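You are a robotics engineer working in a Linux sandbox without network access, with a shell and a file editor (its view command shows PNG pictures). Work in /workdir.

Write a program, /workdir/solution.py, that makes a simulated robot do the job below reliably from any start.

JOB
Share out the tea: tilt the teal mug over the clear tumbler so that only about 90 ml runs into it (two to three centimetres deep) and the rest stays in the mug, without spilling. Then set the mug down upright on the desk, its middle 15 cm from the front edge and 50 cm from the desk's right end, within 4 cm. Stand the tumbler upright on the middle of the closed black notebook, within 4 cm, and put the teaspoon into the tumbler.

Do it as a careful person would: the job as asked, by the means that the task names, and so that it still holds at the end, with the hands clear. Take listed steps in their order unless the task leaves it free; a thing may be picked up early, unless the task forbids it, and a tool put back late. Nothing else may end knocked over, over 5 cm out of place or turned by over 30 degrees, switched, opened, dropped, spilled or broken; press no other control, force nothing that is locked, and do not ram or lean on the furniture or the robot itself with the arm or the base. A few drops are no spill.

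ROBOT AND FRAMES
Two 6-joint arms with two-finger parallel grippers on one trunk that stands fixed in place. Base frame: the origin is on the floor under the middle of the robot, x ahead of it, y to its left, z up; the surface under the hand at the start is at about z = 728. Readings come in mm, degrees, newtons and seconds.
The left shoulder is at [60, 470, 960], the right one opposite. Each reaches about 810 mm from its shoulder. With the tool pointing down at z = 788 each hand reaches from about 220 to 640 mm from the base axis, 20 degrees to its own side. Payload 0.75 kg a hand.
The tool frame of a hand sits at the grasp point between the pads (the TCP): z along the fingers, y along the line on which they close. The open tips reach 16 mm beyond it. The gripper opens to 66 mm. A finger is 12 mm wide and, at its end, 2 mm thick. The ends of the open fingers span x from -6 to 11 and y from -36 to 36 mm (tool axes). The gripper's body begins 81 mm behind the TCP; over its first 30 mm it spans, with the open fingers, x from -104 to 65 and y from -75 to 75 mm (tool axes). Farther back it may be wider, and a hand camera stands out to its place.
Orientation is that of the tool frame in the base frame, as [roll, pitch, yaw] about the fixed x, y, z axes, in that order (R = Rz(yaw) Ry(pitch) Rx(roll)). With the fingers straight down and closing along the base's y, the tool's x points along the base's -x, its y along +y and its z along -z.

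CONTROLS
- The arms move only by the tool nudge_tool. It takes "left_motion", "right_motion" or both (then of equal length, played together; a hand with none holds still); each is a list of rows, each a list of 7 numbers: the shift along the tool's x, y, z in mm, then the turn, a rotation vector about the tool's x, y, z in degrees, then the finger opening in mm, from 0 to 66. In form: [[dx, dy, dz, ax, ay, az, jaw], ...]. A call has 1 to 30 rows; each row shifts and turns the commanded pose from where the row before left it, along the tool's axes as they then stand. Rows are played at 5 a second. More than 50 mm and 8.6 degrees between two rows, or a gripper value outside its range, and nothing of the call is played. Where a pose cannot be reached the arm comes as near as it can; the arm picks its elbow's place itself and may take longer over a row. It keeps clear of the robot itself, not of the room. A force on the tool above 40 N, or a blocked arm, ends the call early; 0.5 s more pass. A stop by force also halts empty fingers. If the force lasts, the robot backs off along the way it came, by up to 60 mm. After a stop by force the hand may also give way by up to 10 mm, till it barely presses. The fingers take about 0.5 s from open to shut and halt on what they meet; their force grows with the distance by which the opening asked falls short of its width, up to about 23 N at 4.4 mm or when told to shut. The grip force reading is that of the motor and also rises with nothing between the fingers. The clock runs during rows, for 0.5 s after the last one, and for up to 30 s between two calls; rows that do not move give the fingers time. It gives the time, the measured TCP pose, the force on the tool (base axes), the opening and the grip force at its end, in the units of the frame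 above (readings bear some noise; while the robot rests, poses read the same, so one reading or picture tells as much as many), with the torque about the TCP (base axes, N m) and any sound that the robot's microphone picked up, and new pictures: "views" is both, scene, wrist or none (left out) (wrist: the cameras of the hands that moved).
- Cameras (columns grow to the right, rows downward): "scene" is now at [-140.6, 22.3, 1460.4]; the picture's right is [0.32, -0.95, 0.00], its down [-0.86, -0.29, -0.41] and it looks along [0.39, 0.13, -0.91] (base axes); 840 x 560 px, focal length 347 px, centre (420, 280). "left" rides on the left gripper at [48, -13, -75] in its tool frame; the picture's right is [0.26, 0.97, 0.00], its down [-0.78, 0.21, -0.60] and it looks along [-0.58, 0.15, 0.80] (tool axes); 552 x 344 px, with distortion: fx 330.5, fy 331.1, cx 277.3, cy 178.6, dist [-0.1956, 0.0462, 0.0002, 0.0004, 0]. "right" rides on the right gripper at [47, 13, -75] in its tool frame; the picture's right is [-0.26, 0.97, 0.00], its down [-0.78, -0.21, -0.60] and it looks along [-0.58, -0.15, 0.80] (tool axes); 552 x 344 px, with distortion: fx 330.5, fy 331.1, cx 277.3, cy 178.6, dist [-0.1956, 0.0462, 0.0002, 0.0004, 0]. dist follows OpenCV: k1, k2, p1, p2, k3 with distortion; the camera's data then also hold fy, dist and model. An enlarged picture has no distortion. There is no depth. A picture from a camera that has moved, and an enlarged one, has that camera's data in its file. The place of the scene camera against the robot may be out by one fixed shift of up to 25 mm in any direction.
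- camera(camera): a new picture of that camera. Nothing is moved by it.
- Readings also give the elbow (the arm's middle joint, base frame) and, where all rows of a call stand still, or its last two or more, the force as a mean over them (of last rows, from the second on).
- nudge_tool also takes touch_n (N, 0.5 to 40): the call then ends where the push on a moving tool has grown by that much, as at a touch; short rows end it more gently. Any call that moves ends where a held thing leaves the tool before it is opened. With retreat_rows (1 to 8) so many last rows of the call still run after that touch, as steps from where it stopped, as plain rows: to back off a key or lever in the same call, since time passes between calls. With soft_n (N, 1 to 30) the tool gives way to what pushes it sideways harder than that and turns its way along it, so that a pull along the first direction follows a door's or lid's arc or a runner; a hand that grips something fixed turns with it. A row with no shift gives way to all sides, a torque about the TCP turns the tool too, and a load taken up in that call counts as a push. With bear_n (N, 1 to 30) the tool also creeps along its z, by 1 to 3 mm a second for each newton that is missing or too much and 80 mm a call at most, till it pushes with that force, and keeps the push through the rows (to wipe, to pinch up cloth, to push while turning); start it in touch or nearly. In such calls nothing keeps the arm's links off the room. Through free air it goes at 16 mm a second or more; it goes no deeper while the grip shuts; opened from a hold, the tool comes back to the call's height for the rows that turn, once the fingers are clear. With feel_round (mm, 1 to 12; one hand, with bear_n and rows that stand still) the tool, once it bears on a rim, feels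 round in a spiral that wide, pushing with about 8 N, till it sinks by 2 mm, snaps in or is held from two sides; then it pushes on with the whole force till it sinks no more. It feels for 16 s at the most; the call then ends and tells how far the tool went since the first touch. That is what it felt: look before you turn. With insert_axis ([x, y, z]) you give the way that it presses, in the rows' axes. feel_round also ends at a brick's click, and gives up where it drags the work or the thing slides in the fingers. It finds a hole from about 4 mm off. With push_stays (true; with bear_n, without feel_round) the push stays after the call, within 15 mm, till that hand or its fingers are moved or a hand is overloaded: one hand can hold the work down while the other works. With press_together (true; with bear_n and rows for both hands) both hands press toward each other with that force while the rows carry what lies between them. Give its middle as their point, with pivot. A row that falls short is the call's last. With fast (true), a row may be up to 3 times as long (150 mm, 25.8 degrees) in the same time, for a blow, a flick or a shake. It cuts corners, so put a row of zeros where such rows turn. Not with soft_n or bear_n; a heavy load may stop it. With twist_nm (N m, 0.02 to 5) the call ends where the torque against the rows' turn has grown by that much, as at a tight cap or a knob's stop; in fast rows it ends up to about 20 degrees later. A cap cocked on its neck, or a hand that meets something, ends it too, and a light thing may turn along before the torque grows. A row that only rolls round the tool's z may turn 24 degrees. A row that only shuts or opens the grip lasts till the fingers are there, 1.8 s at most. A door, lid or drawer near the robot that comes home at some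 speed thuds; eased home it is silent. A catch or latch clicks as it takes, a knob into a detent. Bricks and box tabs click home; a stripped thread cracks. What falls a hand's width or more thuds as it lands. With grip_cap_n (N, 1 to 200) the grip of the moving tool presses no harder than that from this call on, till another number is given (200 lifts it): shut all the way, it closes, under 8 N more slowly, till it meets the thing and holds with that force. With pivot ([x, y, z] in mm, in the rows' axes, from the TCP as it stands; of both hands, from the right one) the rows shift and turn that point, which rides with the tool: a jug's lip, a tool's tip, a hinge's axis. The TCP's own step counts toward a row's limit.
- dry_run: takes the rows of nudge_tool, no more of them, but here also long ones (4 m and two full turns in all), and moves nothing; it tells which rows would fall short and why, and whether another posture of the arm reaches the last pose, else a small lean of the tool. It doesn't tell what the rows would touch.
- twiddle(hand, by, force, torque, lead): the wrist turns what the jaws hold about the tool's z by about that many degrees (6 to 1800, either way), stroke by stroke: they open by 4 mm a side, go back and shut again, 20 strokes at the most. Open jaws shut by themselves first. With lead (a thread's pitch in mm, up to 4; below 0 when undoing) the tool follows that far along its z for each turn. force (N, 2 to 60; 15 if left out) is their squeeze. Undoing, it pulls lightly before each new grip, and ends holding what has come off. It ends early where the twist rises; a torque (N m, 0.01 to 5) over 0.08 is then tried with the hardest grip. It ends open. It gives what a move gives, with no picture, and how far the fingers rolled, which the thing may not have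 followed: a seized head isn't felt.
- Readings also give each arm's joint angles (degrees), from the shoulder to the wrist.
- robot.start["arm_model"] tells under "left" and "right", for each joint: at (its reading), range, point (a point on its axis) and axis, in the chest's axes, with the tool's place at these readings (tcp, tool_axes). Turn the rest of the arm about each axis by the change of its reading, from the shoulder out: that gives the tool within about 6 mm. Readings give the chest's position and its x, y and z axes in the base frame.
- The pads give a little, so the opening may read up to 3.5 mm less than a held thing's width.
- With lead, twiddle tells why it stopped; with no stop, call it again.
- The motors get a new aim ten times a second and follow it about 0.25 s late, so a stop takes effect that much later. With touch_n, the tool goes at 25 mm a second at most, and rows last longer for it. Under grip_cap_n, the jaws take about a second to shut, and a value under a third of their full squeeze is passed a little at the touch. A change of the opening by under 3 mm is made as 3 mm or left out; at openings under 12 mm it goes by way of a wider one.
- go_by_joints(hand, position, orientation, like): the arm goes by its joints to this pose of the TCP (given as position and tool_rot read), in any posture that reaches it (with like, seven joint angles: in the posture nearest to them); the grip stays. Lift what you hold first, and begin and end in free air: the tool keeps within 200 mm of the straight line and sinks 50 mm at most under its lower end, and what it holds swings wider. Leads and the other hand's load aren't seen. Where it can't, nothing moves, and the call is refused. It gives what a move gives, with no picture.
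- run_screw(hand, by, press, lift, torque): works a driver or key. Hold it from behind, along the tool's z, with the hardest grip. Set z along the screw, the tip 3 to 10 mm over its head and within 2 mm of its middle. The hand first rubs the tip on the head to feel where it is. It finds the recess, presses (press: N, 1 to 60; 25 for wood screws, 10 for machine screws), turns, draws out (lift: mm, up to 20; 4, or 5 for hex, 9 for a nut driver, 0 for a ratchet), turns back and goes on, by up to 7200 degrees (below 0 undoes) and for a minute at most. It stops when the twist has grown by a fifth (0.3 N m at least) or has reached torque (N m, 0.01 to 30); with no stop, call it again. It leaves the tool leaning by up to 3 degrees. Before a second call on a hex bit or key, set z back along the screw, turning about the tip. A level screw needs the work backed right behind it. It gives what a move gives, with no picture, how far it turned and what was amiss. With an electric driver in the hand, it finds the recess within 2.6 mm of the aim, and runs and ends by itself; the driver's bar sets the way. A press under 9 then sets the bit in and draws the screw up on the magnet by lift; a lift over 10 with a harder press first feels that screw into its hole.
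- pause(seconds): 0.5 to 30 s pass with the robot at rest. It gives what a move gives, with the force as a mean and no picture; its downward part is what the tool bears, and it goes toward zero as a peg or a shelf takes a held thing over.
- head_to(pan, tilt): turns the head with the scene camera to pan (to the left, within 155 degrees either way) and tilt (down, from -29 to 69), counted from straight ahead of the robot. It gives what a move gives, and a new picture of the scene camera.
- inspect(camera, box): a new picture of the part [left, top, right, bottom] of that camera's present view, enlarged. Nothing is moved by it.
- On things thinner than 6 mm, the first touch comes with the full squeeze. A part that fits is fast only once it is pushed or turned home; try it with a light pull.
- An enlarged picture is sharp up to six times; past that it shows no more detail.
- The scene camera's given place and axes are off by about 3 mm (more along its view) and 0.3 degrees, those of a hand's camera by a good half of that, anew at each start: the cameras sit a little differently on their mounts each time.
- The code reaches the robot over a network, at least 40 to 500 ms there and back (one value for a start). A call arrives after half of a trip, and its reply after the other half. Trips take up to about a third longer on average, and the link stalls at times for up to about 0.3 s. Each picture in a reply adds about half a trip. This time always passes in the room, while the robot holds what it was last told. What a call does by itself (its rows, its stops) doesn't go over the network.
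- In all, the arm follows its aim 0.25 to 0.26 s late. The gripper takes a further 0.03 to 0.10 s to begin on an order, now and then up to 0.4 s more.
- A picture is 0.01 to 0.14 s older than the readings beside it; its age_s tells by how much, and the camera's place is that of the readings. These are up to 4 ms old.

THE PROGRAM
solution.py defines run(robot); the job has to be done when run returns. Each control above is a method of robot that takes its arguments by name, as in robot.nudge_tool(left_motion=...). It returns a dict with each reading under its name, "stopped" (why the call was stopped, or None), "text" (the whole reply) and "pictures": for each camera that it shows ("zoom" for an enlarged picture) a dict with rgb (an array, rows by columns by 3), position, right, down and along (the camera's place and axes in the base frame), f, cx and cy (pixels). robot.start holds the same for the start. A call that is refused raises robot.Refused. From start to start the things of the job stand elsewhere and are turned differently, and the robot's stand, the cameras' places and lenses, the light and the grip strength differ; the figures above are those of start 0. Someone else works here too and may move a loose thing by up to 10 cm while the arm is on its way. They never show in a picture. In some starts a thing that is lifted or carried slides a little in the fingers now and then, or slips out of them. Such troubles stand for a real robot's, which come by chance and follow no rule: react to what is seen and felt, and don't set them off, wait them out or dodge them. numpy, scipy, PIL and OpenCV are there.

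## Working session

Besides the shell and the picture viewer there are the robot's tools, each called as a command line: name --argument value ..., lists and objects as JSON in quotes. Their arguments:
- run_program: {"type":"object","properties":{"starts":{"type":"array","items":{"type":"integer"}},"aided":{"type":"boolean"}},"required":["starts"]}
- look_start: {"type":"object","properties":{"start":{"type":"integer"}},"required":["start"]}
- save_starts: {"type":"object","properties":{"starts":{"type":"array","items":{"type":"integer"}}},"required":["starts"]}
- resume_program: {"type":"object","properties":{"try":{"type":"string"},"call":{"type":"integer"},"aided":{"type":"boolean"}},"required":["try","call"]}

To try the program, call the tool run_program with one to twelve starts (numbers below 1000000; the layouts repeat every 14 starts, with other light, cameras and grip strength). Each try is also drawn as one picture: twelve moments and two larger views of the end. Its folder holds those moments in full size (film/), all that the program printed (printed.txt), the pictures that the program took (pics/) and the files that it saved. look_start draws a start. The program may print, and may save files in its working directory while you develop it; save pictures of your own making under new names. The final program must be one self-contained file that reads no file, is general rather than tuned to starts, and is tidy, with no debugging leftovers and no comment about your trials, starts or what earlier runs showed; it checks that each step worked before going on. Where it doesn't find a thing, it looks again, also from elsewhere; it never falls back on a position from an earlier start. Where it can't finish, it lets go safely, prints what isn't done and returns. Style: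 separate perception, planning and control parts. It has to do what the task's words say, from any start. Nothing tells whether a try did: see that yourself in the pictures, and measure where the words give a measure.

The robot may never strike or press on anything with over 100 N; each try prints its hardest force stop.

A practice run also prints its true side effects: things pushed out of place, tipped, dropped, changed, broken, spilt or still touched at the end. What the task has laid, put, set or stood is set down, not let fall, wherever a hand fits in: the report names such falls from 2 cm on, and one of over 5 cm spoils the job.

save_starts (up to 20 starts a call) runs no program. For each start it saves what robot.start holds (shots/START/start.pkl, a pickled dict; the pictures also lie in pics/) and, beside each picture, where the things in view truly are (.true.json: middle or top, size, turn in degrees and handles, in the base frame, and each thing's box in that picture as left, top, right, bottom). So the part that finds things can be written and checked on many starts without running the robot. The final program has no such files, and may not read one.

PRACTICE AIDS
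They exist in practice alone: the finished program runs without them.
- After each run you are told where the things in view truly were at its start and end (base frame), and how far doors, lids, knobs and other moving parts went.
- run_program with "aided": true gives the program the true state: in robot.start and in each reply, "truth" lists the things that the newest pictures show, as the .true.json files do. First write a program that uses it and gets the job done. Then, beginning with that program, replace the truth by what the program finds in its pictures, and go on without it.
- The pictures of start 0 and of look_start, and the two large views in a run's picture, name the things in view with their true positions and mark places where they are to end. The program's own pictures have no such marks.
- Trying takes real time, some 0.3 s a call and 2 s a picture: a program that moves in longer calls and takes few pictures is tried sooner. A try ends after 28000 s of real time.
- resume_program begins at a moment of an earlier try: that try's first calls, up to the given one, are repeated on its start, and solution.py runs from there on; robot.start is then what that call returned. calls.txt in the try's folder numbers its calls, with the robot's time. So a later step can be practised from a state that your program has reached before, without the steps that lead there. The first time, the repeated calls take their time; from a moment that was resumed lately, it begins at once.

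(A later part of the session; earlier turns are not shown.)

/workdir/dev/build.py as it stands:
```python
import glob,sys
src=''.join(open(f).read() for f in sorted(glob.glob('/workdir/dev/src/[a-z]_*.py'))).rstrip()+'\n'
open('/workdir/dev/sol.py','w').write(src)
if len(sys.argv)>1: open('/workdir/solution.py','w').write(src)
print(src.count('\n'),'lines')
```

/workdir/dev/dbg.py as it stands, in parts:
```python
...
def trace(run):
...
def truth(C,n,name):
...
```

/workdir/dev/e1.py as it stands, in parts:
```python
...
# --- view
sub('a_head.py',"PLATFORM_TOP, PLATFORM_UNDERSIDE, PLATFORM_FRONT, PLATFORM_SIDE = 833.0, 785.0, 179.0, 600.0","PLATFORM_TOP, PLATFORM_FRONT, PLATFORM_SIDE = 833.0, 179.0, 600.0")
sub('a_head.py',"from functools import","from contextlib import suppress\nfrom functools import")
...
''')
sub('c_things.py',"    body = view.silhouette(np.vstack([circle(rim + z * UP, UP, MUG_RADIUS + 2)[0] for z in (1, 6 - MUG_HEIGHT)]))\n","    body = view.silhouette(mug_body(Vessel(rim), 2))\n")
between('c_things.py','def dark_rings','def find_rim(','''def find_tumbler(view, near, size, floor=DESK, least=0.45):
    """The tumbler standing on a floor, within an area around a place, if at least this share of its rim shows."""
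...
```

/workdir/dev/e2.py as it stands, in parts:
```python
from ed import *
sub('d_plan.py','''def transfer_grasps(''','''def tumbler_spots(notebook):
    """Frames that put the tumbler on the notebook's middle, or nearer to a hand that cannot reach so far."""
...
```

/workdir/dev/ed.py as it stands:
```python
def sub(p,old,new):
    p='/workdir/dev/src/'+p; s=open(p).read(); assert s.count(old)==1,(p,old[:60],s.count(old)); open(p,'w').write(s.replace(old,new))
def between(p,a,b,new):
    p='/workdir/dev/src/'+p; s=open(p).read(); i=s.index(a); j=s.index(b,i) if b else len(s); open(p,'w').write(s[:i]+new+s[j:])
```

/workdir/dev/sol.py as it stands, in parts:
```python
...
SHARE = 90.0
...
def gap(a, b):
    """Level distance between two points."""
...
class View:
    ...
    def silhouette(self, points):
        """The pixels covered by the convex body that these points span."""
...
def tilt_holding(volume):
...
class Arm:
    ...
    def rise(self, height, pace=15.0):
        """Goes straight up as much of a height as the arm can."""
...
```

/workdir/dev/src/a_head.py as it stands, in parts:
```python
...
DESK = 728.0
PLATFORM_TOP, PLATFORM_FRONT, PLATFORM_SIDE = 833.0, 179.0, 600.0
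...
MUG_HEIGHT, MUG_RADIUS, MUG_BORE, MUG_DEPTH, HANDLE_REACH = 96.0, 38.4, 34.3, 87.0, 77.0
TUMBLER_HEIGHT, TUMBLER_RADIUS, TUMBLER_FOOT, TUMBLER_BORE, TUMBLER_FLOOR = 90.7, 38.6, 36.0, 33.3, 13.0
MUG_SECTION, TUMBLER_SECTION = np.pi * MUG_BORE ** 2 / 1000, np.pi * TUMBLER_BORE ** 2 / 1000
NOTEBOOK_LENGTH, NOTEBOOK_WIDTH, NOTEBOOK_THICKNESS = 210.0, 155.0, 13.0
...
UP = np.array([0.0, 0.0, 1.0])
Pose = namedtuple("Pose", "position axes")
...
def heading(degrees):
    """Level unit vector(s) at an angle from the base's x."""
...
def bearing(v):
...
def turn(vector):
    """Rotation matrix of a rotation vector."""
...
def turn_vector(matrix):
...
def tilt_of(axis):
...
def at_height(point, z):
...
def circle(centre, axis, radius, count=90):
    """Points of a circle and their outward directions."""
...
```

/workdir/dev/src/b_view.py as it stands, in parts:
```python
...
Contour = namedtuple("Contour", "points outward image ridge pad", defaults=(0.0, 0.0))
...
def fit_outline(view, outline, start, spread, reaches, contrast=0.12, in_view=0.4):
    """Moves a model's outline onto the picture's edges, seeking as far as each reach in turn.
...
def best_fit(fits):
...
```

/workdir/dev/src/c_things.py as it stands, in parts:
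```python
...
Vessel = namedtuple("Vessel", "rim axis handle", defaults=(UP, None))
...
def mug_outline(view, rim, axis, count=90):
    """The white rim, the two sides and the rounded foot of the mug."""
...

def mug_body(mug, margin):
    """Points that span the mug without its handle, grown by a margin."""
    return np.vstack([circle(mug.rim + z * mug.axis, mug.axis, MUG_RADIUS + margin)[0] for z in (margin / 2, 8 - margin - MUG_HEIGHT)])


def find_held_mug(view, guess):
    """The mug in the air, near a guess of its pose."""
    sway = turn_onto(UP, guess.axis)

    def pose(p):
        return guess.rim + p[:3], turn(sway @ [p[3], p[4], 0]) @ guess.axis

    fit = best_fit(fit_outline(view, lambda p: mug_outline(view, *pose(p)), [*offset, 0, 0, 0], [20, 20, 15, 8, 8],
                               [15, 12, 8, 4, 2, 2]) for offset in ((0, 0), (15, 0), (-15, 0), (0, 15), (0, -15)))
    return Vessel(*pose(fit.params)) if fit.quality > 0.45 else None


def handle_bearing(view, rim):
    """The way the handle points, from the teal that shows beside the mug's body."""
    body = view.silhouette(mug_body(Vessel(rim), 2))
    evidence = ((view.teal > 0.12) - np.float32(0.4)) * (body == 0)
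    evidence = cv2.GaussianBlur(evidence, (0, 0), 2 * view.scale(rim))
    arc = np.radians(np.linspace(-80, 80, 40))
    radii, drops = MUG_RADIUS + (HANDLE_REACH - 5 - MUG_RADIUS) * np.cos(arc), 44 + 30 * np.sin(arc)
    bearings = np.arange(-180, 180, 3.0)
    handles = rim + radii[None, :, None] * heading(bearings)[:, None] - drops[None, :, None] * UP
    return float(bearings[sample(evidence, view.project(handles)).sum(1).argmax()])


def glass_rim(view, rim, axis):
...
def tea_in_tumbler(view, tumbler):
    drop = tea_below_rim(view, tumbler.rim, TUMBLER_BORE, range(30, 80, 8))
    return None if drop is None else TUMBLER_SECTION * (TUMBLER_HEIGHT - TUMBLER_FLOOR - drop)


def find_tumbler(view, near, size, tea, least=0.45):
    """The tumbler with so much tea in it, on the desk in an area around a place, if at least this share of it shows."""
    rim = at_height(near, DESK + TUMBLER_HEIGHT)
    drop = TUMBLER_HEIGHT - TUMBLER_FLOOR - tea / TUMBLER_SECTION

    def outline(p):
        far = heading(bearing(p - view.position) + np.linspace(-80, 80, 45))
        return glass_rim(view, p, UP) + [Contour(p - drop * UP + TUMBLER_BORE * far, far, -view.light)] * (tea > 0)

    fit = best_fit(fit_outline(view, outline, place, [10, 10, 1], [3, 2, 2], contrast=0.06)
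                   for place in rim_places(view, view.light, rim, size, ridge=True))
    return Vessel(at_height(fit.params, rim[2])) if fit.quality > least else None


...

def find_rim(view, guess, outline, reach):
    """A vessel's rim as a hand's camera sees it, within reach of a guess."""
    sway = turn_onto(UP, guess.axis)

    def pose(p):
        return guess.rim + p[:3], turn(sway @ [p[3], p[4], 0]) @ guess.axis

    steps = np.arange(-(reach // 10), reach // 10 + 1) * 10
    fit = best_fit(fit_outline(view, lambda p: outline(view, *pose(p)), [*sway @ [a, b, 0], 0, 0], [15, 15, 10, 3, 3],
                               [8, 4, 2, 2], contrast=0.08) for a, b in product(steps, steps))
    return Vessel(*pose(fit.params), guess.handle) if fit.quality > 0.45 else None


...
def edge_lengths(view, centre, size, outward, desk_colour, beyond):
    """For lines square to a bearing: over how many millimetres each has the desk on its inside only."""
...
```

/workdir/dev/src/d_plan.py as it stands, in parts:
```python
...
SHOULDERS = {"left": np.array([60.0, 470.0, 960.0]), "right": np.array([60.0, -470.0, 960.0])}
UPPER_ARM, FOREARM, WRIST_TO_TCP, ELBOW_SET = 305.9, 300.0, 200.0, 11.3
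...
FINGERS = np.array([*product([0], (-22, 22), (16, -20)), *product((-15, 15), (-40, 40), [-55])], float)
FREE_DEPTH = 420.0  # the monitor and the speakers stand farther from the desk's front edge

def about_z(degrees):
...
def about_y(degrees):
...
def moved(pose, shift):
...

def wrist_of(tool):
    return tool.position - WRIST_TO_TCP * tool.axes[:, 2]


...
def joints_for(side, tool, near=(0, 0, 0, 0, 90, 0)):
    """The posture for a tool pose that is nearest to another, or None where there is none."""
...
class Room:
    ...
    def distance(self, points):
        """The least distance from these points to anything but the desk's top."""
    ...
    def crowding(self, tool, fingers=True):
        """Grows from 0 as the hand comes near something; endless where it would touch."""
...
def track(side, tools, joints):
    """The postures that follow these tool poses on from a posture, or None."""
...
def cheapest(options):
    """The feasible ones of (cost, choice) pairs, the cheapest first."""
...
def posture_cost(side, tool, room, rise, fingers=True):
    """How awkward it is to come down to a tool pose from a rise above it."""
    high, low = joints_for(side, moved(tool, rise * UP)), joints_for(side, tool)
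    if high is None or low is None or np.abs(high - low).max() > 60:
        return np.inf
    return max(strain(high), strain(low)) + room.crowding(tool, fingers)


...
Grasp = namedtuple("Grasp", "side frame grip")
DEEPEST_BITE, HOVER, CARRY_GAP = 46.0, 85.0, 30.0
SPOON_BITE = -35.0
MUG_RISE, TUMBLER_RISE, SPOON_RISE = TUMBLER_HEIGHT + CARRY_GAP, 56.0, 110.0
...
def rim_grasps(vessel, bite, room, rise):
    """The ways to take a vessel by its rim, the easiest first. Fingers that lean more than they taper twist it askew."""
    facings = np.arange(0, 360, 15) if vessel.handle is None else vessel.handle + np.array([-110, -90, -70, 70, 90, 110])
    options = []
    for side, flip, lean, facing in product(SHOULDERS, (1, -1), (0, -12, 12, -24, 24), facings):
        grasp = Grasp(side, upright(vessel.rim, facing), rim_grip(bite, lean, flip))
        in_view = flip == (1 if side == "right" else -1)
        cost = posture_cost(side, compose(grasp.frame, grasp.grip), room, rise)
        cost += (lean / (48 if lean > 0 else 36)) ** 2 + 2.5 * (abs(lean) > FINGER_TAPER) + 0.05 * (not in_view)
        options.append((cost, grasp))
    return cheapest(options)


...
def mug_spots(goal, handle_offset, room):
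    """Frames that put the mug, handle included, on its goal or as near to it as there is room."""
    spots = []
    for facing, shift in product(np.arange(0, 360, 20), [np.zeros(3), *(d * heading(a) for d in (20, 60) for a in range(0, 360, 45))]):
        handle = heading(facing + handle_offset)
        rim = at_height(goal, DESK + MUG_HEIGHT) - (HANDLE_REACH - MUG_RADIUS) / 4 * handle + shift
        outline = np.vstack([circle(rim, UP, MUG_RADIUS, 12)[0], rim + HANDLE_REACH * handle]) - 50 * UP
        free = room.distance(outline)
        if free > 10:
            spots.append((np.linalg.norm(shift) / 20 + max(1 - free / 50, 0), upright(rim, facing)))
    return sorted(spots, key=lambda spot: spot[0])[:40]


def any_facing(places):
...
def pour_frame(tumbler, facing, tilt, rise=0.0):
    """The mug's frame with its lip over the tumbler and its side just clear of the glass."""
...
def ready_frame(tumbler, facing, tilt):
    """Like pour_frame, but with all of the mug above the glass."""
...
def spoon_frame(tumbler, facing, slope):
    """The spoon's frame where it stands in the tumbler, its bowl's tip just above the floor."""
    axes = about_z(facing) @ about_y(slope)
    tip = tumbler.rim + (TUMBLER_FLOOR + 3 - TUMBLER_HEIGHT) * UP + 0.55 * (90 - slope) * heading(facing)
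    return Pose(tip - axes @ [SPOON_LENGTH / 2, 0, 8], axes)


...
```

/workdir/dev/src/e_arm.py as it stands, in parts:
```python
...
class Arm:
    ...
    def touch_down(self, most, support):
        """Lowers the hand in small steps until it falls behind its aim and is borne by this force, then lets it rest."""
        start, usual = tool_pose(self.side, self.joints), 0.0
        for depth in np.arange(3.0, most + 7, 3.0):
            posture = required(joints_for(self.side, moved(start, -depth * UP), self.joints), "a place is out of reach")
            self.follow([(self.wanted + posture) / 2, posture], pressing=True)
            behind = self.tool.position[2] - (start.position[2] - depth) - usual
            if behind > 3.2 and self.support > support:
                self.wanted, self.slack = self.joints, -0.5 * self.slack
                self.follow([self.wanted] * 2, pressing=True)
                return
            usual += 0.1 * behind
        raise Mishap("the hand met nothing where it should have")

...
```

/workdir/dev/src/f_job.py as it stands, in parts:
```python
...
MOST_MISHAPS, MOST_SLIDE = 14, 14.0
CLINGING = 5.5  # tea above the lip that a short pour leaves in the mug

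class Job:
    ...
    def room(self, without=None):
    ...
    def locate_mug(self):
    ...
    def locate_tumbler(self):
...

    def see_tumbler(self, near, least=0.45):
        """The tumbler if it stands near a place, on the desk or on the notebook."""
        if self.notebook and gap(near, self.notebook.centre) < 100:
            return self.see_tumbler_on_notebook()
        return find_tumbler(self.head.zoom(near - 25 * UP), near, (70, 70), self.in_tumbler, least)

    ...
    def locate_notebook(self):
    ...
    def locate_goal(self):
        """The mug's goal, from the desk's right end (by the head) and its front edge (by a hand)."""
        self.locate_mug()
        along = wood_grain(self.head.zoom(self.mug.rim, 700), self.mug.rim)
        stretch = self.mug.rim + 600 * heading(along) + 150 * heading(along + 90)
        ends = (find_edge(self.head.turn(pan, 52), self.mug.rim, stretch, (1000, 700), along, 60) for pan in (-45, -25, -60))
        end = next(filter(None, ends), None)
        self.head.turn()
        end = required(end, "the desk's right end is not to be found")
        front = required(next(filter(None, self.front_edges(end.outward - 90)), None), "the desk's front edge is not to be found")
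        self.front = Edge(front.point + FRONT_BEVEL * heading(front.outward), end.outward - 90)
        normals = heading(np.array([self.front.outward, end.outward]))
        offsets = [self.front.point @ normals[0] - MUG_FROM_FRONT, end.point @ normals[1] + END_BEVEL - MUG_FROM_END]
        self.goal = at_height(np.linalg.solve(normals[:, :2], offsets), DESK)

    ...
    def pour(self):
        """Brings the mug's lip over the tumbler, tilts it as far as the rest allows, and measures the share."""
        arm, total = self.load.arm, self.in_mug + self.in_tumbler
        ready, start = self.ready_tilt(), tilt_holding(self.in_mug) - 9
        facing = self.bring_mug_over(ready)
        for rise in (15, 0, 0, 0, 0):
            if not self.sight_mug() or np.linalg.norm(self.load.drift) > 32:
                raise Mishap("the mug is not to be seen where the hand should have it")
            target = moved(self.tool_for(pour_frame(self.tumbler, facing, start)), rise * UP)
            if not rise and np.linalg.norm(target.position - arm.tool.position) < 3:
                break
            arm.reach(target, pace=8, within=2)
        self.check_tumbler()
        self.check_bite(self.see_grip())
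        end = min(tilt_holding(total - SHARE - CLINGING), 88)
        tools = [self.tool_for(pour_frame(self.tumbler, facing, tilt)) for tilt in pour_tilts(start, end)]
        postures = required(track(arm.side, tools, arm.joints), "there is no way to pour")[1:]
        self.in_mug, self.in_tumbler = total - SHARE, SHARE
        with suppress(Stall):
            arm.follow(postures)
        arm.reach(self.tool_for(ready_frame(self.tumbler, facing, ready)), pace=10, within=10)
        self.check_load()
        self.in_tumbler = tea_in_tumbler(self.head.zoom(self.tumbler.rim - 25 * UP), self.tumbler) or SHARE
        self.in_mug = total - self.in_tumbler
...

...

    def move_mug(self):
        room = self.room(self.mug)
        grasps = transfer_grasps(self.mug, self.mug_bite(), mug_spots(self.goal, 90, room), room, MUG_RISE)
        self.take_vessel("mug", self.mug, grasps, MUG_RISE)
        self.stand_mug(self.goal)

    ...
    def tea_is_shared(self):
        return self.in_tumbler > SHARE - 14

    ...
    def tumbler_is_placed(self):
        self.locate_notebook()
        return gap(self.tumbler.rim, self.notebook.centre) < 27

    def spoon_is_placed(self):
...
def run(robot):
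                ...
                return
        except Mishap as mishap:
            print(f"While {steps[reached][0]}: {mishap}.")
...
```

```bash
cd /workdir/dev; sed -i 's/near, size, tea, least=0.45/near, size, tea, least=0.4/' src/c_things.py; sed -i 's/def see_tumbler(self, near, least=0.45)/def see_tumbler(self, near, least=0.4)/' src/f_job.py; python build.py; cat > t29.py <<'E'
from dbg import *
import re
for f in sorted(glob.glob('/workdir/runs/02*/log.txt')):
    run=f.split('/')[-2]; C,V=trace(run); mug=None; sight=None; ch=None; pour=None; pre=None; lastm=None
    for l in open(f):
        m=re.search(r'tea_in_mug: ([\d.]+)',l)
        if m: mug=float(m[1])
        m=re.search(r'choose mug \d+ (\w+) face (\S+) lean (\S+)',l)
        if m: ch=m[3]
        m=re.search(r'\[(\d+)\] find_held_mug: rim\[(.*?)\] tilt ([\d.]+)@(\S+) .*q=([\d.]+)',l)
        if m: sight=(float(m[3]),truth(C,int(m[1]),'mug')['tilt'],m[5],int(m[1]))
        m=re.search(r'\[(\d+)\] r n=(\d+) at',l)
        if m and int(m[2])>13 and sight and 0<int(m[1])-sight[3]<6 and sight[0]>25 and pour is None: pour=(int(m[2]),sight)
        m=re.search(r'tea_in_tumbler: ([\d.]+)',l)
        if m:
            print(run,'lean',ch,'mug %.0f'%mug,'start %.1f'%(tilt_holding(mug-(pre or 0))-9),'end %.1f'%tilt_holding(mug-95.5),'rows',pour and pour[0],'sight/true/q',pour and pour[1][:3],'->',m[1]); pour=None; pre=float(m[1])
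E
python t29.py
```

```text
1650 lines
020_start10 lean 10 mug 152 start 44.3 end 71.1 rows 23 sight/true/q (44.1, 45, '0.83') -> 78.8
020_start11 lean 10 mug 138 start 46.6 end 74.3 rows 23 sight/true/q (46.4, 47, '0.77') -> 75.1
020_start11 lean 10 mug 138 start 60.6 end 74.3 rows 17 sight/true/q (60.5, 61, '0.70') -> 99.1
020_start12 lean -10 mug 145 start 45.4 end 72.7 rows 23 sight/true/q (45.4, 46, '0.81') -> 85.4
020_start13 lean 10 mug 151 start 44.4 end 71.2 rows 23 sight/true/q (44.2, 44, '0.94') -> 87.6
020_start4 lean 10 mug 139 start 46.4 end 74.1 rows 23 sight/true/q (46.2, 47, '0.77') -> 97.0
020_start6 lean 10 mug 151 start 44.4 end 71.3 rows 17 sight/true/q (44.3, 44, '0.81') -> 80.5
021_start14 lean 10 mug 129 start 48.1 end 76.7 rows 24 sight/true/q (47.9, 48, '0.82') -> 93.6
021_start15 lean 10 mug 129 start 48.1 end 76.7 rows 24 sight/true/q (48.1, 49, '0.87') -> 58.3
021_start15 lean 10 mug 129 start 59.0 end 76.7 rows 19 sight/true/q (58.8, 59, '0.87') -> 92.0
021_start16 lean 10 mug 124 start 49.1 end 78.2 rows 24 sight/true/q (49.2, 49, '0.81') -> 92.3
021_start17 lean -10 mug 132 start 47.6 end 75.9 rows 24 sight/true/q (47.4, 47, '0.83') -> 94.3
021_start19 lean 10 mug 120 start 49.6 end 79.1 rows 24 sight/true/q (49.5, 50, '0.87') -> 86.7
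021_start21 lean 10 mug 129 start 48.2 end 76.8 rows 24 sight/true/q (48.5, 49, '0.79') -> 92.8
022_start22 lean 12 mug 149 start 44.8 end 71.8 rows 23 sight/true/q (44.3, 45, '0.85') -> 77.7
022_start23 lean 12 mug 147 start 45.1 end 72.2 rows 23 sight/true/q (44.5, 45, '0.81') -> 89.8
022_start28 lean 12 mug 132 start 47.7 end 76.0 rows 24 sight/true/q (47.5, 48, '0.94') -> 80.6
022_start31 lean -12 mug 113 start 51.0 end 81.5 rows 25 sight/true/q (50.8, 51, '0.88') -> 94.9
022_start32 lean 12 mug 154 start 43.8 end 70.5 rows 23 sight/true/q (43.3, 44, '0.75') -> 96.2
022_start33 lean 12 mug 137 start 46.8 end 74.7 rows 24 sight/true/q (46.0, 46, '0.85') -> 63.3
022_start33 lean 12 mug 137 start 58.4 end 74.7 rows 19 sight/true/q (58.4, 59, '0.88') -> 99.1
022_start35 lean -0 mug 154 start 43.9 end 70.5 rows 23 sight/true/q (44.0, 44, '0.79') -> 83.5
```

```bash
cd /workdir/runs; for r in 021_start15 022_start33 022_start22; do echo == $r; sed -n '/^pour/,/^stand_mug/p' $r/log.txt | grep -E "grip |n=[12][0-9]|tea_in|gripped" | cut -c1-140; done
```

```text
== 021_start15
  [32] r n=19 at [ 448.9 -177.8  916.9] err [-2.1 -0.4  1.9] w=6.2 t=73
  [33] r n=19 at [400.  -47.2 933.5] err [ 1.3 -1.1 -2.2] w=6.2 t=77
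  [34] find_gripped_mug: rim[400.6 -93.7 934.2] tilt 42.3@-73 hNone q=0.91 pic=34
  grip [ 35.1  -0.8 -30.5] [ -0.1   6.2 -57. ] drift [ 3.1 -1.8  1.3]
  sighted grip [ 39.1   1.7 -30.2] [  2.1   7.6 -56.7] drift [ 2.2 -6.3  8.2]
  sighted grip [ 39.5   0.  -30.3] [  2.3   6.7 -56.9] drift [ 2.3 -6.6  6.2]
  sighted grip [ 39.8  -0.3 -30.4] [  2.5   6.5 -56.9] drift [ 2.3 -6.3  6. ]
  [44] find_gripped_mug: rim[ 401.1 -108.6  899. ] tilt 49.9@-100 hNone q=0.98 pic=44
  [45] r n=24 at [412.9 -59.6 909.1] err [1.1 0.9 2.7] w=5.5 t=93
  [47] find_gripped_mug: rim[ 399.6 -102.4  956.6] tilt 34.2@-94 hNone q=0.95 pic=47
  grip [ 34.8  -5.2 -29.7] [  5.1   3.7 -57. ] drift [ 2.3 -6.3  6. ]
  [48] tea_in_tumbler: 58.3 q=0.97 pic=48
  [50] find_gripped_mug: rim[ 395.7 -104.4  942.9] tilt 45.1@-90 hNone q=0.92 pic=50
  grip [ 34.8  -4.6 -29.5] [  4.7   3.4 -57. ] drift [ 2.3 -6.3  6. ]
  sighted grip [ 38.7  -3.2 -29. ] [  6.9   4.2 -56.7] drift [ 3.7 -6.1  5.9]
  sighted grip [ 39.   -5.7 -29.2] [  7.1   2.7 -56.8] drift [ 2.5 -5.6 10.3]
  sighted grip [ 39.1  -5.5 -29.1] [  7.2   2.9 -56.8] drift [ 2.7 -5.8  9.3]
  [59] find_gripped_mug: rim[ 397.3 -113.1  899.5] tilt 61.1@-91 hNone q=0.97 pic=59
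  [60] r n=19 at [402.1 -68.5 910. ] err [-0.6 -0.9 -2.3] w=5.3 t=112
  [62] find_gripped_mug: rim[ 397.8 -107.5  952.8] tilt 48.0@-90 hNone q=0.97 pic=62
  grip [ 35.   -5.  -29.7] [  4.3   2.8 -57.1] drift [ 2.7 -5.8  9.3]
  [63] tea_in_tumbler: 92.0 q=1.00 pic=63
== 022_start33
  [31] r n=19 at [ 419.7 -109.2  921.5] err [0.4 2.2 6.4] w=6.6 t=68
  [32] r n=19 at [325.   -8.6 937.1] err [ 0.1 -3.3 -1.7] w=6.6 t=72
  [33] find_gripped_mug: rim[335.4 -50.9 935.1] tilt 40.9@-62 hNone q=0.95 pic=33
  grip [ 34.8   2.4 -26.1] [ -0.4   8.4 -56.7] drift [ 3.  -5.   0.4]
  sighted grip [ 37.8   4.4 -25.7] [  1.3   9.6 -56.5] drift [ 3.7 -5.4  5.4]
  sighted grip [ 38.4   2.5 -26. ] [  1.7   8.5 -56.6] drift [ 4.7 -5.6  4.1]
  sighted grip [ 39.8   2.  -26. ] [  2.5   8.2 -56.7] drift [ 4.  -6.7  3.5]
  [43] find_gripped_mug: rim[341.1 -62.9 898.8] tilt 47.3@-90 hNone q=0.91 pic=43
  [44] r n=24 at [340.4 -15.4 907.5] err [0.4 1.9 0.5] w=5.7 t=88
  [46] find_gripped_mug: rim[338.5 -57.6 951.5] tilt 33.8@-85 hNone q=0.96 pic=46
  grip [ 34.6  -1.4 -25.3] [  4.1   5.5 -56.9] drift [ 4.  -6.7  3.5]
  [47] tea_in_tumbler: 63.3 q=1.00 pic=47
  [49] find_gripped_mug: rim[338.1 -58.6 947. ] tilt 44.0@-89 hNone q=0.93 pic=49
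  grip [ 34.6  -2.8 -25.2] [  5.2   4.5 -56.9] drift [ 4.  -6.7  3.5]
  sighted grip [ 37.2  -1.6 -24.8] [  6.7   5.2 -56.7] drift [ 5.1 -4.8  4. ]
  sighted grip [ 38.   -4.2 -24.9] [  7.1   3.7 -56.7] drift [ 5.4 -5.2  6.4]
  sighted grip [ 37.9  -4.2 -24.9] [  7.1   3.7 -56.7] drift [ 5.8 -5.3  6.2]
  [58] find_gripped_mug: rim[342.3 -68.2 894. ] tilt 60.1@-90 hNone q=0.98 pic=58
  [59] r n=19 at [346.4 -26.8 906.3] err [-0.6 -0.6 -4.1] w=5.4 t=110
  [60] r n=10 at [346.3 -21.1 957.8] err [-0.7 -1.8 -1.2] w=5.1 t=112
  [61] find_gripped_mug: rim[343.6 -63.  949.5] tilt 47.4@-90 hNone q=0.96 pic=61
  grip [ 34.5  -2.7 -25.2] [  4.6   3.8 -57. ] drift [ 5.8 -5.3  6.2]
  [62] tea_in_tumbler: 99.1 q=1.00 pic=62
== 022_start22
  [32] r n=23 at [ 334.8 -120.7  926.6] err [2.3 0.2 5.1] w=4.2 t=74
  [33] r n=23 at [313.  -57.8 943.1] err [-0.1 -1.5 -4. ] w=4.2 t=80
  [34] find_gripped_mug: rim[ 311.7 -103.8  946.6] tilt 33.2@-90 hNone q=0.88 pic=34
  grip [ 36.6  -1.4 -28.1] [  1.2   5.8 -57. ] drift [ 0.2 -8.3 -3.5]
  sighted grip [ 34.6   0.4 -28. ] [  0.    6.9 -56.9] drift [ 2.6 -8.2 -2.6]
  sighted grip [ 37.1   1.7 -27.8] [  1.5   7.6 -56.8] drift [ 1.5 -7.5 -1.8]
  sighted grip [ 37.5   1.8 -27.7] [  1.7   7.6 -56.8] drift [ 1.2 -7.1 -1.7]
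  [43] find_gripped_mug: rim[ 308.9 -114.1  893.7] tilt 44.5@-87 hNone q=0.87 pic=43
  [44] r n=23 at [311.2 -67.1 895.9] err [ 0.1 -0.8 -3.2] w=4.0 t=96
  [46] find_gripped_mug: rim[ 309.8 -109.7  947.9] tilt 33.6@-86 hNone q=0.89 pic=46
  grip [ 36.3  -2.  -27.8] [  1.8   5.3 -57. ] drift [ 1.2 -7.1 -1.7]
  [47] tea_in_tumbler: 77.7 q=0.97 pic=47
```

```bash
cd /workdir/dev; python - <<'E'
from ed import *
sub('f_job.py','total - SHARE - CLINGING), 88)','total - SHARE - (0 if self.in_tumbler else CLINGING)), 88)')
sub('f_job.py','# tea above the lip that a short pour leaves in the mug','# tea above the lip that the first, short pour leaves in the mug')
sub('f_job.py','SHARE - 14','SHARE - 13')
E
python build.py; time python t6.py 1 2 3 4 5 6 7 8 > /tmp/t6.txt; wc -l /tmp/t6.txt; grep -E "none|noway|l-?24|l 24|e[34][0-4][ /]|pour [2-9]|set [1-9]" /tmp/t6.txt | cut -c1-230; python - <<'E'
import re,glob
# which things were moved by someone, and how far
from dbg import *
for f in sorted(glob.glob('/workdir/runs/0[12]*/log.txt')):
    s=open(f).read()
    for m in re.finditer(r'MISHAP in (take_\w+|pour) (the (rim|teaspoon|tumbler) is not where it was)',s):
        a=re.findall(r'mug\[.*',s[:m.start()])[-1]; b=re.search(r'mug\[.*',s[m.end():])
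        if not b: continue
        A,B=({k:np.array(eval(v)) for k,v in re.findall(r'(\w+)(\[.*?\])',x)} for x in (a,b[0]))
        print(f.split('/')[-2],[(k,A[k][:2],(B[k]-A[k])[:2]) for k in A if k in B and gap(A[k],B[k])>20 and abs(A[k][2]-B[k][2])<3])
E
```

```text
1650 lines
103 /tmp/t6.txt
 9 not d164 MUG r f 111 l-12 e113 pour 0.5 f80 e76/76 set 0.1 10 | TUM r f 135 l-12 e 72 0.3 e62 off0 | SP l f 135 l-20 e 46 in 1.5 f105 s60 e43 clr17 2s
 3 tum d186 MUG none
 9 not d164 MUG r f 111 l-12 e113 pour 0.5 f80 e76/76 set 0.1 10 | TUM r f  30 l-12 e 74 0.4 e50 off0 | SP l f 135 l-20 e 46 in 0.6 f90 s60 e43 clr17 2s
 7 tea d228 MUG r f  53 l-12 e114 pour 0.6 f90 e66/66 set 0.0 10 | TUM l f  75 l-12 e 66 0.1 e63 off0 | SP none 2s
 9 not d164 MUG r f 111 l-12 e113 pour 0.5 f80 e76/76 set 0.1 10 | TUM r f   0 l  0 e 75 1.1 e65 off162D | TUM l f  60 l-12 e 72 2.1 e42 off12 | SP l f 135 l-20 e 46 in 0.7 f90 s60 e43 clr17 2s
 9 mug d108 MUG r f -29 l-12 e118 pour 0.5 f80 e76/76 set 0.0 10 | TUM r f   0 l  0 e 75 1.1 e67 off148D | TUM l f  75 l-12 e 71 0.4 e55 off0 | SP l f 135 l-20 e 46 in 0.5 f90 s60 e43 clr17 2s
12 tum d273 MUG none
 9 tum d239 MUG r f 111 l 12 e127 pour 0.7 f100 e63/63 set 0.1 10 | TUM r f-135 l  0 e 68 1.0 e65 off148D | TUM l f  75 l-12 e 71 0.4 e55 off0 | SP l f 135 l-20 e 46 in 0.5 f90 s60 e43 clr17 2s
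015_start2 []
015_start2 []
015_start2 []
015_start2 []
015_start2 []
015_start2 []
015_start2 []
015_start2 []
015_start2 []
015_start2 []
015_start2 []
016_start2 [('tea', array([364., 315.]), array([ 52., -23.]))]
018_start12 []
018_start12 []
018_start12 []
018_start12 []
018_start12 []
018_start12 []
018_start12 []
018_start12 []
018_start12 []
018_start12 []
018_start12 []
020_start6 [('tum', array([331., -39.]), array([ -2., -34.]))]
021_start19 [('tea', array([289., 328.]), array([ 84., -32.]))]
022_start33 [('tea', array([289., 328.]), array([ 82., -33.]))]
real	2m15.025s
user	4m26.253s
sys	0m0.083s
```

```bash
cd /workdir/dev; python - <<'E'
from ed import *
sub('d_plan.py','''    """How awkward it is to come down to a tool pose from a rise above it."""
    high, low = joints_for(side, moved(tool, rise * UP)), joints_for(side, tool)''','''    """How awkward it is to come down to a tool pose, and to leave it again by a rise."""
    high, low = joints_for(side, moved(tool, max(rise, HOVER) * UP)), joints_for(side, tool)''')
sub('d_plan.py','DEEPEST_BITE, HOVER, CARRY_GAP = 46.0, 85.0, 30.0','DEEPEST_BITE, CARRY_GAP = 46.0, 30.0')
sub('d_plan.py','FREE_DEPTH = 420.0','HOVER = 85.0  # a hand comes down to a thing from at least this far above\nFREE_DEPTH = 420.0')
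between('c_things.py','def mug_body','def find_held_mug','')
sub('c_things.py','''    body = view.silhouette(mug_body(Vessel(rim), 2))
''','''    body = view.silhouette(np.vstack([circle(rim + z * UP, UP, MUG_RADIUS + 2)[0] for z in (1, 6 - MUG_HEIGHT)]))
''')
sub('f_job.py','''    def move_mug(self):
''','''    def move_mug(self):
        self.locate_tumbler()
''')
sub('f_job.py','''        self.locate_mug()
        self.locate_tumbler()
        middle = self.mug.rim''','''        self.locate_mug()
        middle = self.mug.rim''')
sub('f_job.py','''        self.locate_notebook()
        return gap(''','''        self.locate_notebook()
        self.locate_tumbler()
        return gap(''')
sub('f_job.py','except Mishap as mishap:','except (Mishap, robot.Refused) as mishap:')
E
python -m black --version; python -m yapf --version; python -m autopep8 --version; awk 'length>120{print FILENAME":"FNR": "$0}' src/*.py | sed 's/^src\///' | wc -l; awk 'length>120{print FILENAME":"FNR": "$0}' src/[a-e]*.py | sed 's/^src\///'
```

```text
41
b_view.py:55:         return (points[..., 2] < PLATFORM_TOP - 30) & (crossing[..., 0] < PLATFORM_FRONT + 6) & (np.abs(crossing[..., 1]) < PLATFORM_SIDE + 6)
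c_things.py:16:             side = np.linspace([-160, sign * PLATFORM_SIDE, PLATFORM_TOP], [160, sign * PLATFORM_SIDE, PLATFORM_TOP], 50)
c_things.py:69:         score += np.nan_to_num(np.clip(np.minimum(inner, outer) - middle if ridge else (inner - outer) / 3, -0.03, 0.15))
c_things.py:161:         sides = [Contour(np.linspace(rim + TUMBLER_RADIUS * outward - 25 * UP, rim + TUMBLER_FOOT * outward - 75 * UP, 25), outward, view.red)
c_things.py:168:     fit = best_fit(fit_outline(view, outline, notebook.centre[:2] + offset, [15, 15], [9, 4, 2, 2], contrast=0.06) for offset in product(steps, steps))
c_things.py:193:     fits = [fit_outline(view, lambda p: mug_outline(view, *pose(p), count=240), [shift, 0, slide, 0, swing], [4, 1.5, 10, 1.5, 6],
c_things.py:355:     scans = [(*edge_lengths(view, at_height(centre, DESK), size, outward + swing, np.median(rgb[wood], 0), beyond), outward + swing)
c_things.py:360:     lines = [(lengths[i], i, points[i], angle) for lengths, points, angle in scans for i in np.flatnonzero(lengths > 0.55 * longest)]
d_plan.py:59:     arm = [bearing(wrist), np.degrees(np.arccos(wrist[2] / span) - raised) - ELBOW_SET, np.degrees(np.arccos(bend)) + ELBOW_SET]
d_plan.py:61:     roll, pitch, spin = np.degrees([np.arctan2(m[1, 2], m[0, 2]), np.arccos(np.clip(m[2, 2], -1, 1)), np.arctan2(m[2, 1], -m[2, 0])])
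d_plan.py:80:         self.posts += [(v.rim + (HANDLE_REACH - 16) * heading(v.handle) - 8 * UP, 16.0) for v in vessels if v.handle is not None]
d_plan.py:94:         return min(self.distance(np.vstack([body, tips]) if fingers else body), body[:, 2].min() - DESK - NOTEBOOK_THICKNESS)
d_plan.py:116:     return track(side, (Pose(start.position + t * shift, turn(t * twist) @ start.axes) for t in np.linspace(0, 1, 13)[1:]), joints)
d_plan.py:137:                       about_z(first + t * angle) @ turn(t ** power * tilting) @ leaning) for t in np.linspace(0, 1, 31)[1:])
d_plan.py:201:     """The ways to take a vessel by its rim, the easiest first. Fingers that lean more than they taper twist it askew."""
d_plan.py:202:     facings = np.arange(0, 360, 15) if vessel.handle is None else vessel.handle + np.array([-110, -90, -70, 70, 90, 110])
d_plan.py:228:     for facing, shift in product(np.arange(0, 360, 20), [np.zeros(3), *(d * heading(a) for d in (20, 60) for a in range(0, 360, 45))]):
d_plan.py:257:     places = [(0.0, middle), *((0.4, middle + 12 * heading(bearing(shoulder - middle))) for shoulder in SHOULDERS.values())]
d_plan.py:267:             places[kind] = min((extra + posture_cost(grasp.side, compose(frame, grasp.grip), room, rise) for extra, frame in spots), default=np.inf)
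d_plan.py:269:     return [grasp for _, grasp in cheapest(plans)[:10] if set_down_way(grasp.side, lifted(grasp, rise), grasp.grip, spots, room, rise)]
d_plan.py:309:         frames = [ready_frame(tumbler, facing, tilt), *(pour_frame(tumbler, facing, t) for t in np.linspace(tilt + 8, 92, 12))]
d_plan.py:315:             cost = max(map(strain, path)) + max(map(room.crowding, tools)) + hurry + np.cos(np.radians(facing - sight)) ** 2
d_plan.py:327:     for cost, grasp in [option for option in rim_grasps(mug, bite, room, MUG_RISE) if gap(goal, SHOULDERS[option[1].side]) < 620][:36]:
d_plan.py:364:             options.append((max(map(strain, path)) + room.crowding(low, False) + hiding + (76 - slope) / 80, (facing, slope)))
d_plan.py:388:     tools = (Pose(camera - 75 * UP + 48 * heading(facing + askew), about_z(facing + askew) @ about_y(180)) for askew in (0, -20, 20, -40, 40))
e_arm.py:70:         steps = [max(np.linalg.norm(b.position - a.position) / pace, np.linalg.norm(turn_vector(b.axes @ a.axes.T)) / 5.5,
e_arm.py:106:         """Lowers the hand in small steps until it falls behind its aim and is borne by this force, then lets it rest."""
python3.13: No module named black
python3.13: No module named yapf
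python3.13: No module named autopep8
```

```bash
cd /workdir/dev; cp -r src /tmp/src_before_tidy; python - <<'E'
from ed import *
sub('b_view.py','''        return (points[..., 2] < PLATFORM_TOP - 30) & (crossing[..., 0] < PLATFORM_FRONT + 6) & (np.abs(crossing[..., 1]) < PLATFORM_SIDE + 6)
''','''        covered = (crossing[..., 0] < PLATFORM_FRONT + 6) & (np.abs(crossing[..., 1]) < PLATFORM_SIDE + 6)
        return covered & (points[..., 2] < PLATFORM_TOP - 30)
''')
c='c_things.py'
sub(c,'''            side = np.linspace([-160, sign * PLATFORM_SIDE, PLATFORM_TOP], [160, sign * PLATFORM_SIDE, PLATFORM_TOP], 50)
''','''            side = np.linspace([-160, 0, 0], [160, 0, 0], 50) + [0, sign * PLATFORM_SIDE, PLATFORM_TOP]
''')
sub(c,'''        score += np.nan_to_num(np.clip(np.minimum(inner, outer) - middle if ridge else (inner - outer) / 3, -0.03, 0.15))
''','''        response = np.minimum(inner, outer) - middle if ridge else (inner - outer) / 3
        score += np.nan_to_num(np.clip(response, -0.03, 0.15))
''')
between(c,'        sides = [Contour(np.linspace(rim + TUMBLER_RADIUS','def find_rim','''        contours = glass_rim(view, rim, UP)
        for outward in heading(toward + np.array([-86, 86])):
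            side = np.linspace(TUMBLER_RADIUS * outward - 25 * UP, TUMBLER_FOOT * outward - 75 * UP, 25)
            contours.append(Contour(rim + side, outward, view.red))
        front = heading(toward + np.linspace(-45, 45, 30))
        foot = rim - TUMBLER_DEPTH * UP + (TUMBLER_BORE + 1) * front
        return contours + [Contour(foot, front - UP, view.red)]

    steps = np.arange(-84, 85, 14)
    fit = best_fit(fit_outline(view, outline, notebook.centre[:2] + offset, [15, 15], [9, 4, 2, 2], contrast=0.06)
                   for offset in product(steps, steps))
    return Vessel(at_height(fit.params, top)) if fit.quality > 0.45 else None


''')
sub(c,'''    fits = [fit_outline(view, lambda p: mug_outline(view, *pose(p), count=240), [shift, 0, slide, 0, swing], [4, 1.5, 10, 1.5, 6],
                        [6, 4, 2, 2], contrast=0.08, in_view=0.2)''','''    fits = [fit_outline(view, lambda p: mug_outline(view, *pose(p), count=240), [shift, 0, slide, 0, swing],
                        [4, 1.5, 10, 1.5, 6], [6, 4, 2, 2], contrast=0.08, in_view=0.2)''')
sub(c,'''    scans = [(*edge_lengths(view, at_height(centre, DESK), size, outward + swing, np.median(rgb[wood], 0), beyond), outward + swing)
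             for swing in range(-6, 7)]''','''    scans = [(*edge_lengths(view, at_height(centre, DESK), size, angle, np.median(rgb[wood], 0), beyond), angle)
             for angle in outward + np.arange(-6, 7)]''')
sub(c,'''for lengths, points, angle in scans for i in np.flatnonzero(lengths > 0.55 * longest)]''','''for lengths, points, angle in scans
             for i in np.flatnonzero(lengths > 0.55 * longest)]''')
d='d_plan.py'
sub(d,'''    arm = [bearing(wrist), np.degrees(np.arccos(wrist[2] / span) - raised) - ELBOW_SET, np.degrees(np.arccos(bend)) + ELBOW_SET]
''','''    shoulder, elbow = np.degrees([np.arccos(wrist[2] / span) - raised, np.arccos(bend)])
    arm = [bearing(wrist), shoulder - ELBOW_SET, elbow + ELBOW_SET]
''')
sub(d,'''    roll, pitch, spin = np.degrees([np.arctan2(m[1, 2], m[0, 2]), np.arccos(np.clip(m[2, 2], -1, 1)), np.arctan2(m[2, 1], -m[2, 0])])
''','''    roll, pitch, spin = bearing(m[:, 2]), tilt_of(m[:, 2]), bearing(m[2] * [-1, 1, 1])
''')
sub(d,'''16.0) for v in vessels if v.handle is not None]''','''16.0)
                       for v in vessels if v.handle is not None]''')
sub(d,'''        return min(self.distance(np.vstack([body, tips]) if fingers else body), body[:, 2].min() - DESK - NOTEBOOK_THICKNESS)
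''','''        headroom = body[:, 2].min() - DESK - NOTEBOOK_THICKNESS
        return min(self.distance(np.vstack([body, tips]) if fingers else body), headroom)
''')
sub(d,'''    return track(side, (Pose(start.position + t * shift, turn(t * twist) @ start.axes) for t in np.linspace(0, 1, 13)[1:]), joints)
''','''    tools = (Pose(start.position + t * shift, turn(t * twist) @ start.axes) for t in np.linspace(0, 1, 13)[1:])
    return track(side, tools, joints)
''')
sub(d,'''@ leaning) for t in np.linspace(0, 1, 31)[1:])''','''@ leaning)
                 for t in np.linspace(0, 1, 31)[1:])''')
sub(d,'''    """The ways to take a vessel by its rim, the easiest first. Fingers that lean more than they taper twist it askew."""
    facings = np.arange(0, 360, 15) if vessel.handle is None else vessel.handle + np.array([-110, -90, -70, 70, 90, 110])
''','''    """The ways to take a vessel by its rim, the easiest first. Fingers that lean beyond their taper twist it askew."""
    beside_handle = np.array([-110, -90, -70, 70, 90, 110])
    facings = np.arange(0, 360, 15) if vessel.handle is None else vessel.handle + beside_handle
''')
sub(d,'''    spots = []
    for facing, shift in product(np.arange(0, 360, 20), [np.zeros(3), *(d * heading(a) for d in (20, 60) for a in range(0, 360, 45))]):
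''','''    shifts = [np.zeros(3), *(length * heading(way) for length in (20, 60) for way in range(0, 360, 45))]
    spots = []
    for facing, shift in product(np.arange(0, 360, 20), shifts):
''')
sub(d,'''    places = [(0.0, middle), *((0.4, middle + 12 * heading(bearing(shoulder - middle))) for shoulder in SHOULDERS.values())]
    return any_facing(places + [(1.0, relay)] * (gap(relay, tumbler.rim) > 40))
''','''    nearer = [(0.4, middle + 12 * heading(bearing(shoulder - middle))) for shoulder in SHOULDERS.values()]
    return any_facing([(0.0, middle), *nearer] + [(1.0, relay)] * (gap(relay, tumbler.rim) > 40))
''')
sub(d,'''room, rise) for extra, frame in spots), default=np.inf)''','''room, rise)
                                for extra, frame in spots), default=np.inf)''')
sub(d,'''cheapest(plans)[:10] if set_down_way''','''cheapest(plans)[:10]
            if set_down_way''')
sub(d,'''        frames = [ready_frame(tumbler, facing, tilt), *(pour_frame(tumbler, facing, t) for t in np.linspace(tilt + 8, 92, 12))]
''','''        frames = [ready_frame(tumbler, facing, tilt)]
        frames += [pour_frame(tumbler, facing, steeper) for steeper in np.linspace(tilt + 8, 92, 12)]
''')
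sub(d,'''            cost = max(map(strain, path)) + max(map(room.crowding, tools)) + hurry + np.cos(np.radians(facing - sight)) ** 2
''','''            end_on = np.cos(np.radians(facing - sight)) ** 2
            cost = max(map(strain, path)) + max(map(room.crowding, tools)) + hurry + end_on
''')
sub(d,'''    options = []
    for cost, grasp in [option for option in rim_grasps(mug, bite, room, MUG_RISE) if gap(goal, SHOULDERS[option[1].side]) < 620][:36]:
''','''    sides = [side for side, shoulder in SHOULDERS.items() if gap(goal, shoulder) < 620]
    options = []
    for cost, grasp in [option for option in rim_grasps(mug, bite, room, MUG_RISE) if option[1].side in sides][:36]:
''')
sub(d,'''            options.append((max(map(strain, path)) + room.crowding(low, False) + hiding + (76 - slope) / 80, (facing, slope)))
''','''            cost = max(map(strain, path)) + room.crowding(low, False) + hiding + (76 - slope) / 80
            options.append((cost, (facing, slope)))
''')
sub(d,'''    tools = (Pose(camera - 75 * UP + 48 * heading(facing + askew), about_z(facing + askew) @ about_y(180)) for askew in (0, -20, 20, -40, 40))
''','''    tools = (Pose(camera - 75 * UP + 48 * heading(way), about_z(way) @ about_y(180))
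             for way in facing + np.array([0, -20, 20, -40, 40]))
''')
e='e_arm.py'
sub(e,'''        steps = [max(np.linalg.norm(b.position - a.position) / pace, np.linalg.norm(turn_vector(b.axes @ a.axes.T)) / 5.5,
                     np.abs(change).max() / 8, 1e-6) for a, b, change in zip(tools, tools[1:], np.diff(path, axis=0))]
''','''        steps = [max(np.linalg.norm(b.position - a.position) / pace, angle_between(a, b) / 5.5, change / 8, 1e-6)
                 for a, b, change in zip(tools, tools[1:], np.abs(np.diff(path, axis=0)).max(1))]
''')
sub(e,'''            if np.linalg.norm(tool.position - self.tool.position) < within and \\
                    np.linalg.norm(turn_vector(tool.axes @ self.tool.axes.T)) < 1.5:
''','''            if np.linalg.norm(tool.position - self.tool.position) < within and angle_between(tool, self.tool) < 1.5:
''')
sub(e,'until it falls behind its aim and is borne by this force, then lets it rest.','until it falls behind its aim and this force bears it, then lets it rest.')
sub(d,'''def wrist_of(tool):''','''def angle_between(a, b):
    return np.linalg.norm(turn_vector(b.axes @ a.axes.T))


def wrist_of(tool):''')
sub('a_head.py','TUMBLER_BORE, TUMBLER_FLOOR = 90.7, 38.6, 36.0, 33.3, 13.0','TUMBLER_BORE, TUMBLER_DEPTH = 90.7, 38.6, 36.0, 33.3, 77.7')
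for f in (c,d,'f_job.py'):
    s=open('src/'+f).read()
    s=s.replace('(TUMBLER_FLOOR + 3 - TUMBLER_HEIGHT)','(3 - TUMBLER_DEPTH)').replace('TUMBLER_HEIGHT - TUMBLER_FLOOR','TUMBLER_DEPTH')
    open('src/'+f,'w').write(s)
E
grep -n TUMBLER_FLOOR src/*.py; awk 'length>120{print FILENAME":"FNR": "$0}' src/*.py | sed 's/^src\///'
```

```text
f_job.py:69:         self.tumbler = (self.tumbler and self.see_tumbler(last)) or self.see_tumbler_on_notebook() or self.seek("tumbler", finder, last)
f_job.py:96:         ends = (find_edge(self.head.turn(pan, 52), self.mug.rim, stretch, (1000, 700), along, 60) for pan in (-45, -25, -60))
f_job.py:100:         front = required(next(filter(None, self.front_edges(end.outward - 90)), None), "the desk's front edge is not to be found")
f_job.py:110:             posture = looking_tool(arm.side, at_height(self.mug.rim - back * heading(outward), DESK + height), outward, self.room())
f_job.py:167:         arm.go(joints_for(arm.side, compose(compose(grasp.frame, grasp.grip), Pose(np.array([25.0, 0, -70]), np.eye(3)))), self.room())
f_job.py:241:         _, frame, way = required(set_down_way(arm.side, arm.joints, self.load.grip, spots, room, MUG_RISE), "the mug's place is out of reach")
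f_job.py:253:         _, frame, way = required(set_down_way(arm.side, arm.joints, self.load.grip, spots, room, TUMBLER_RISE), "the tumbler's place is out of reach")
f_job.py:272:             arm.move(required(carry(arm.side, arm.joints, self.load.grip, moved(origin, SPOON_RISE * UP)), "there is no way back"), pace=20)
f_job.py:305:             self.in_mug = required(tea_in_mug(self.head.zoom(self.mug.rim - 45 * UP), self.mug), "the tea in the mug is not to be seen")
f_job.py:306:         grasps = pour_grasps(self.mug, self.mug_bite(), self.tumbler, self.goal, self.ready_tilt(), self.room(self.mug), self.head.position)
f_job.py:350:             _, facing, way = required(pour_way(arm.side, arm.joints, self.load.grip, tumbler, tilt, self.room(self.mug), self.head.position),
f_job.py:387:         _, facing, slope, way = required(spoon_way(arm.side, arm.joints, self.load.grip, tumbler, room, self.head.position),
f_job.py:392:         shift = required(find_held_spoon(self.head.zoom(tumbler.rim), before, self.held_frame()), "the teaspoon is not to be seen in the hand")
f_job.py:426:         return self.without_spoon and spoon_shows_in(self.head.zoom(self.tumbler.rim), self.tumbler, *self.without_spoon)
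```

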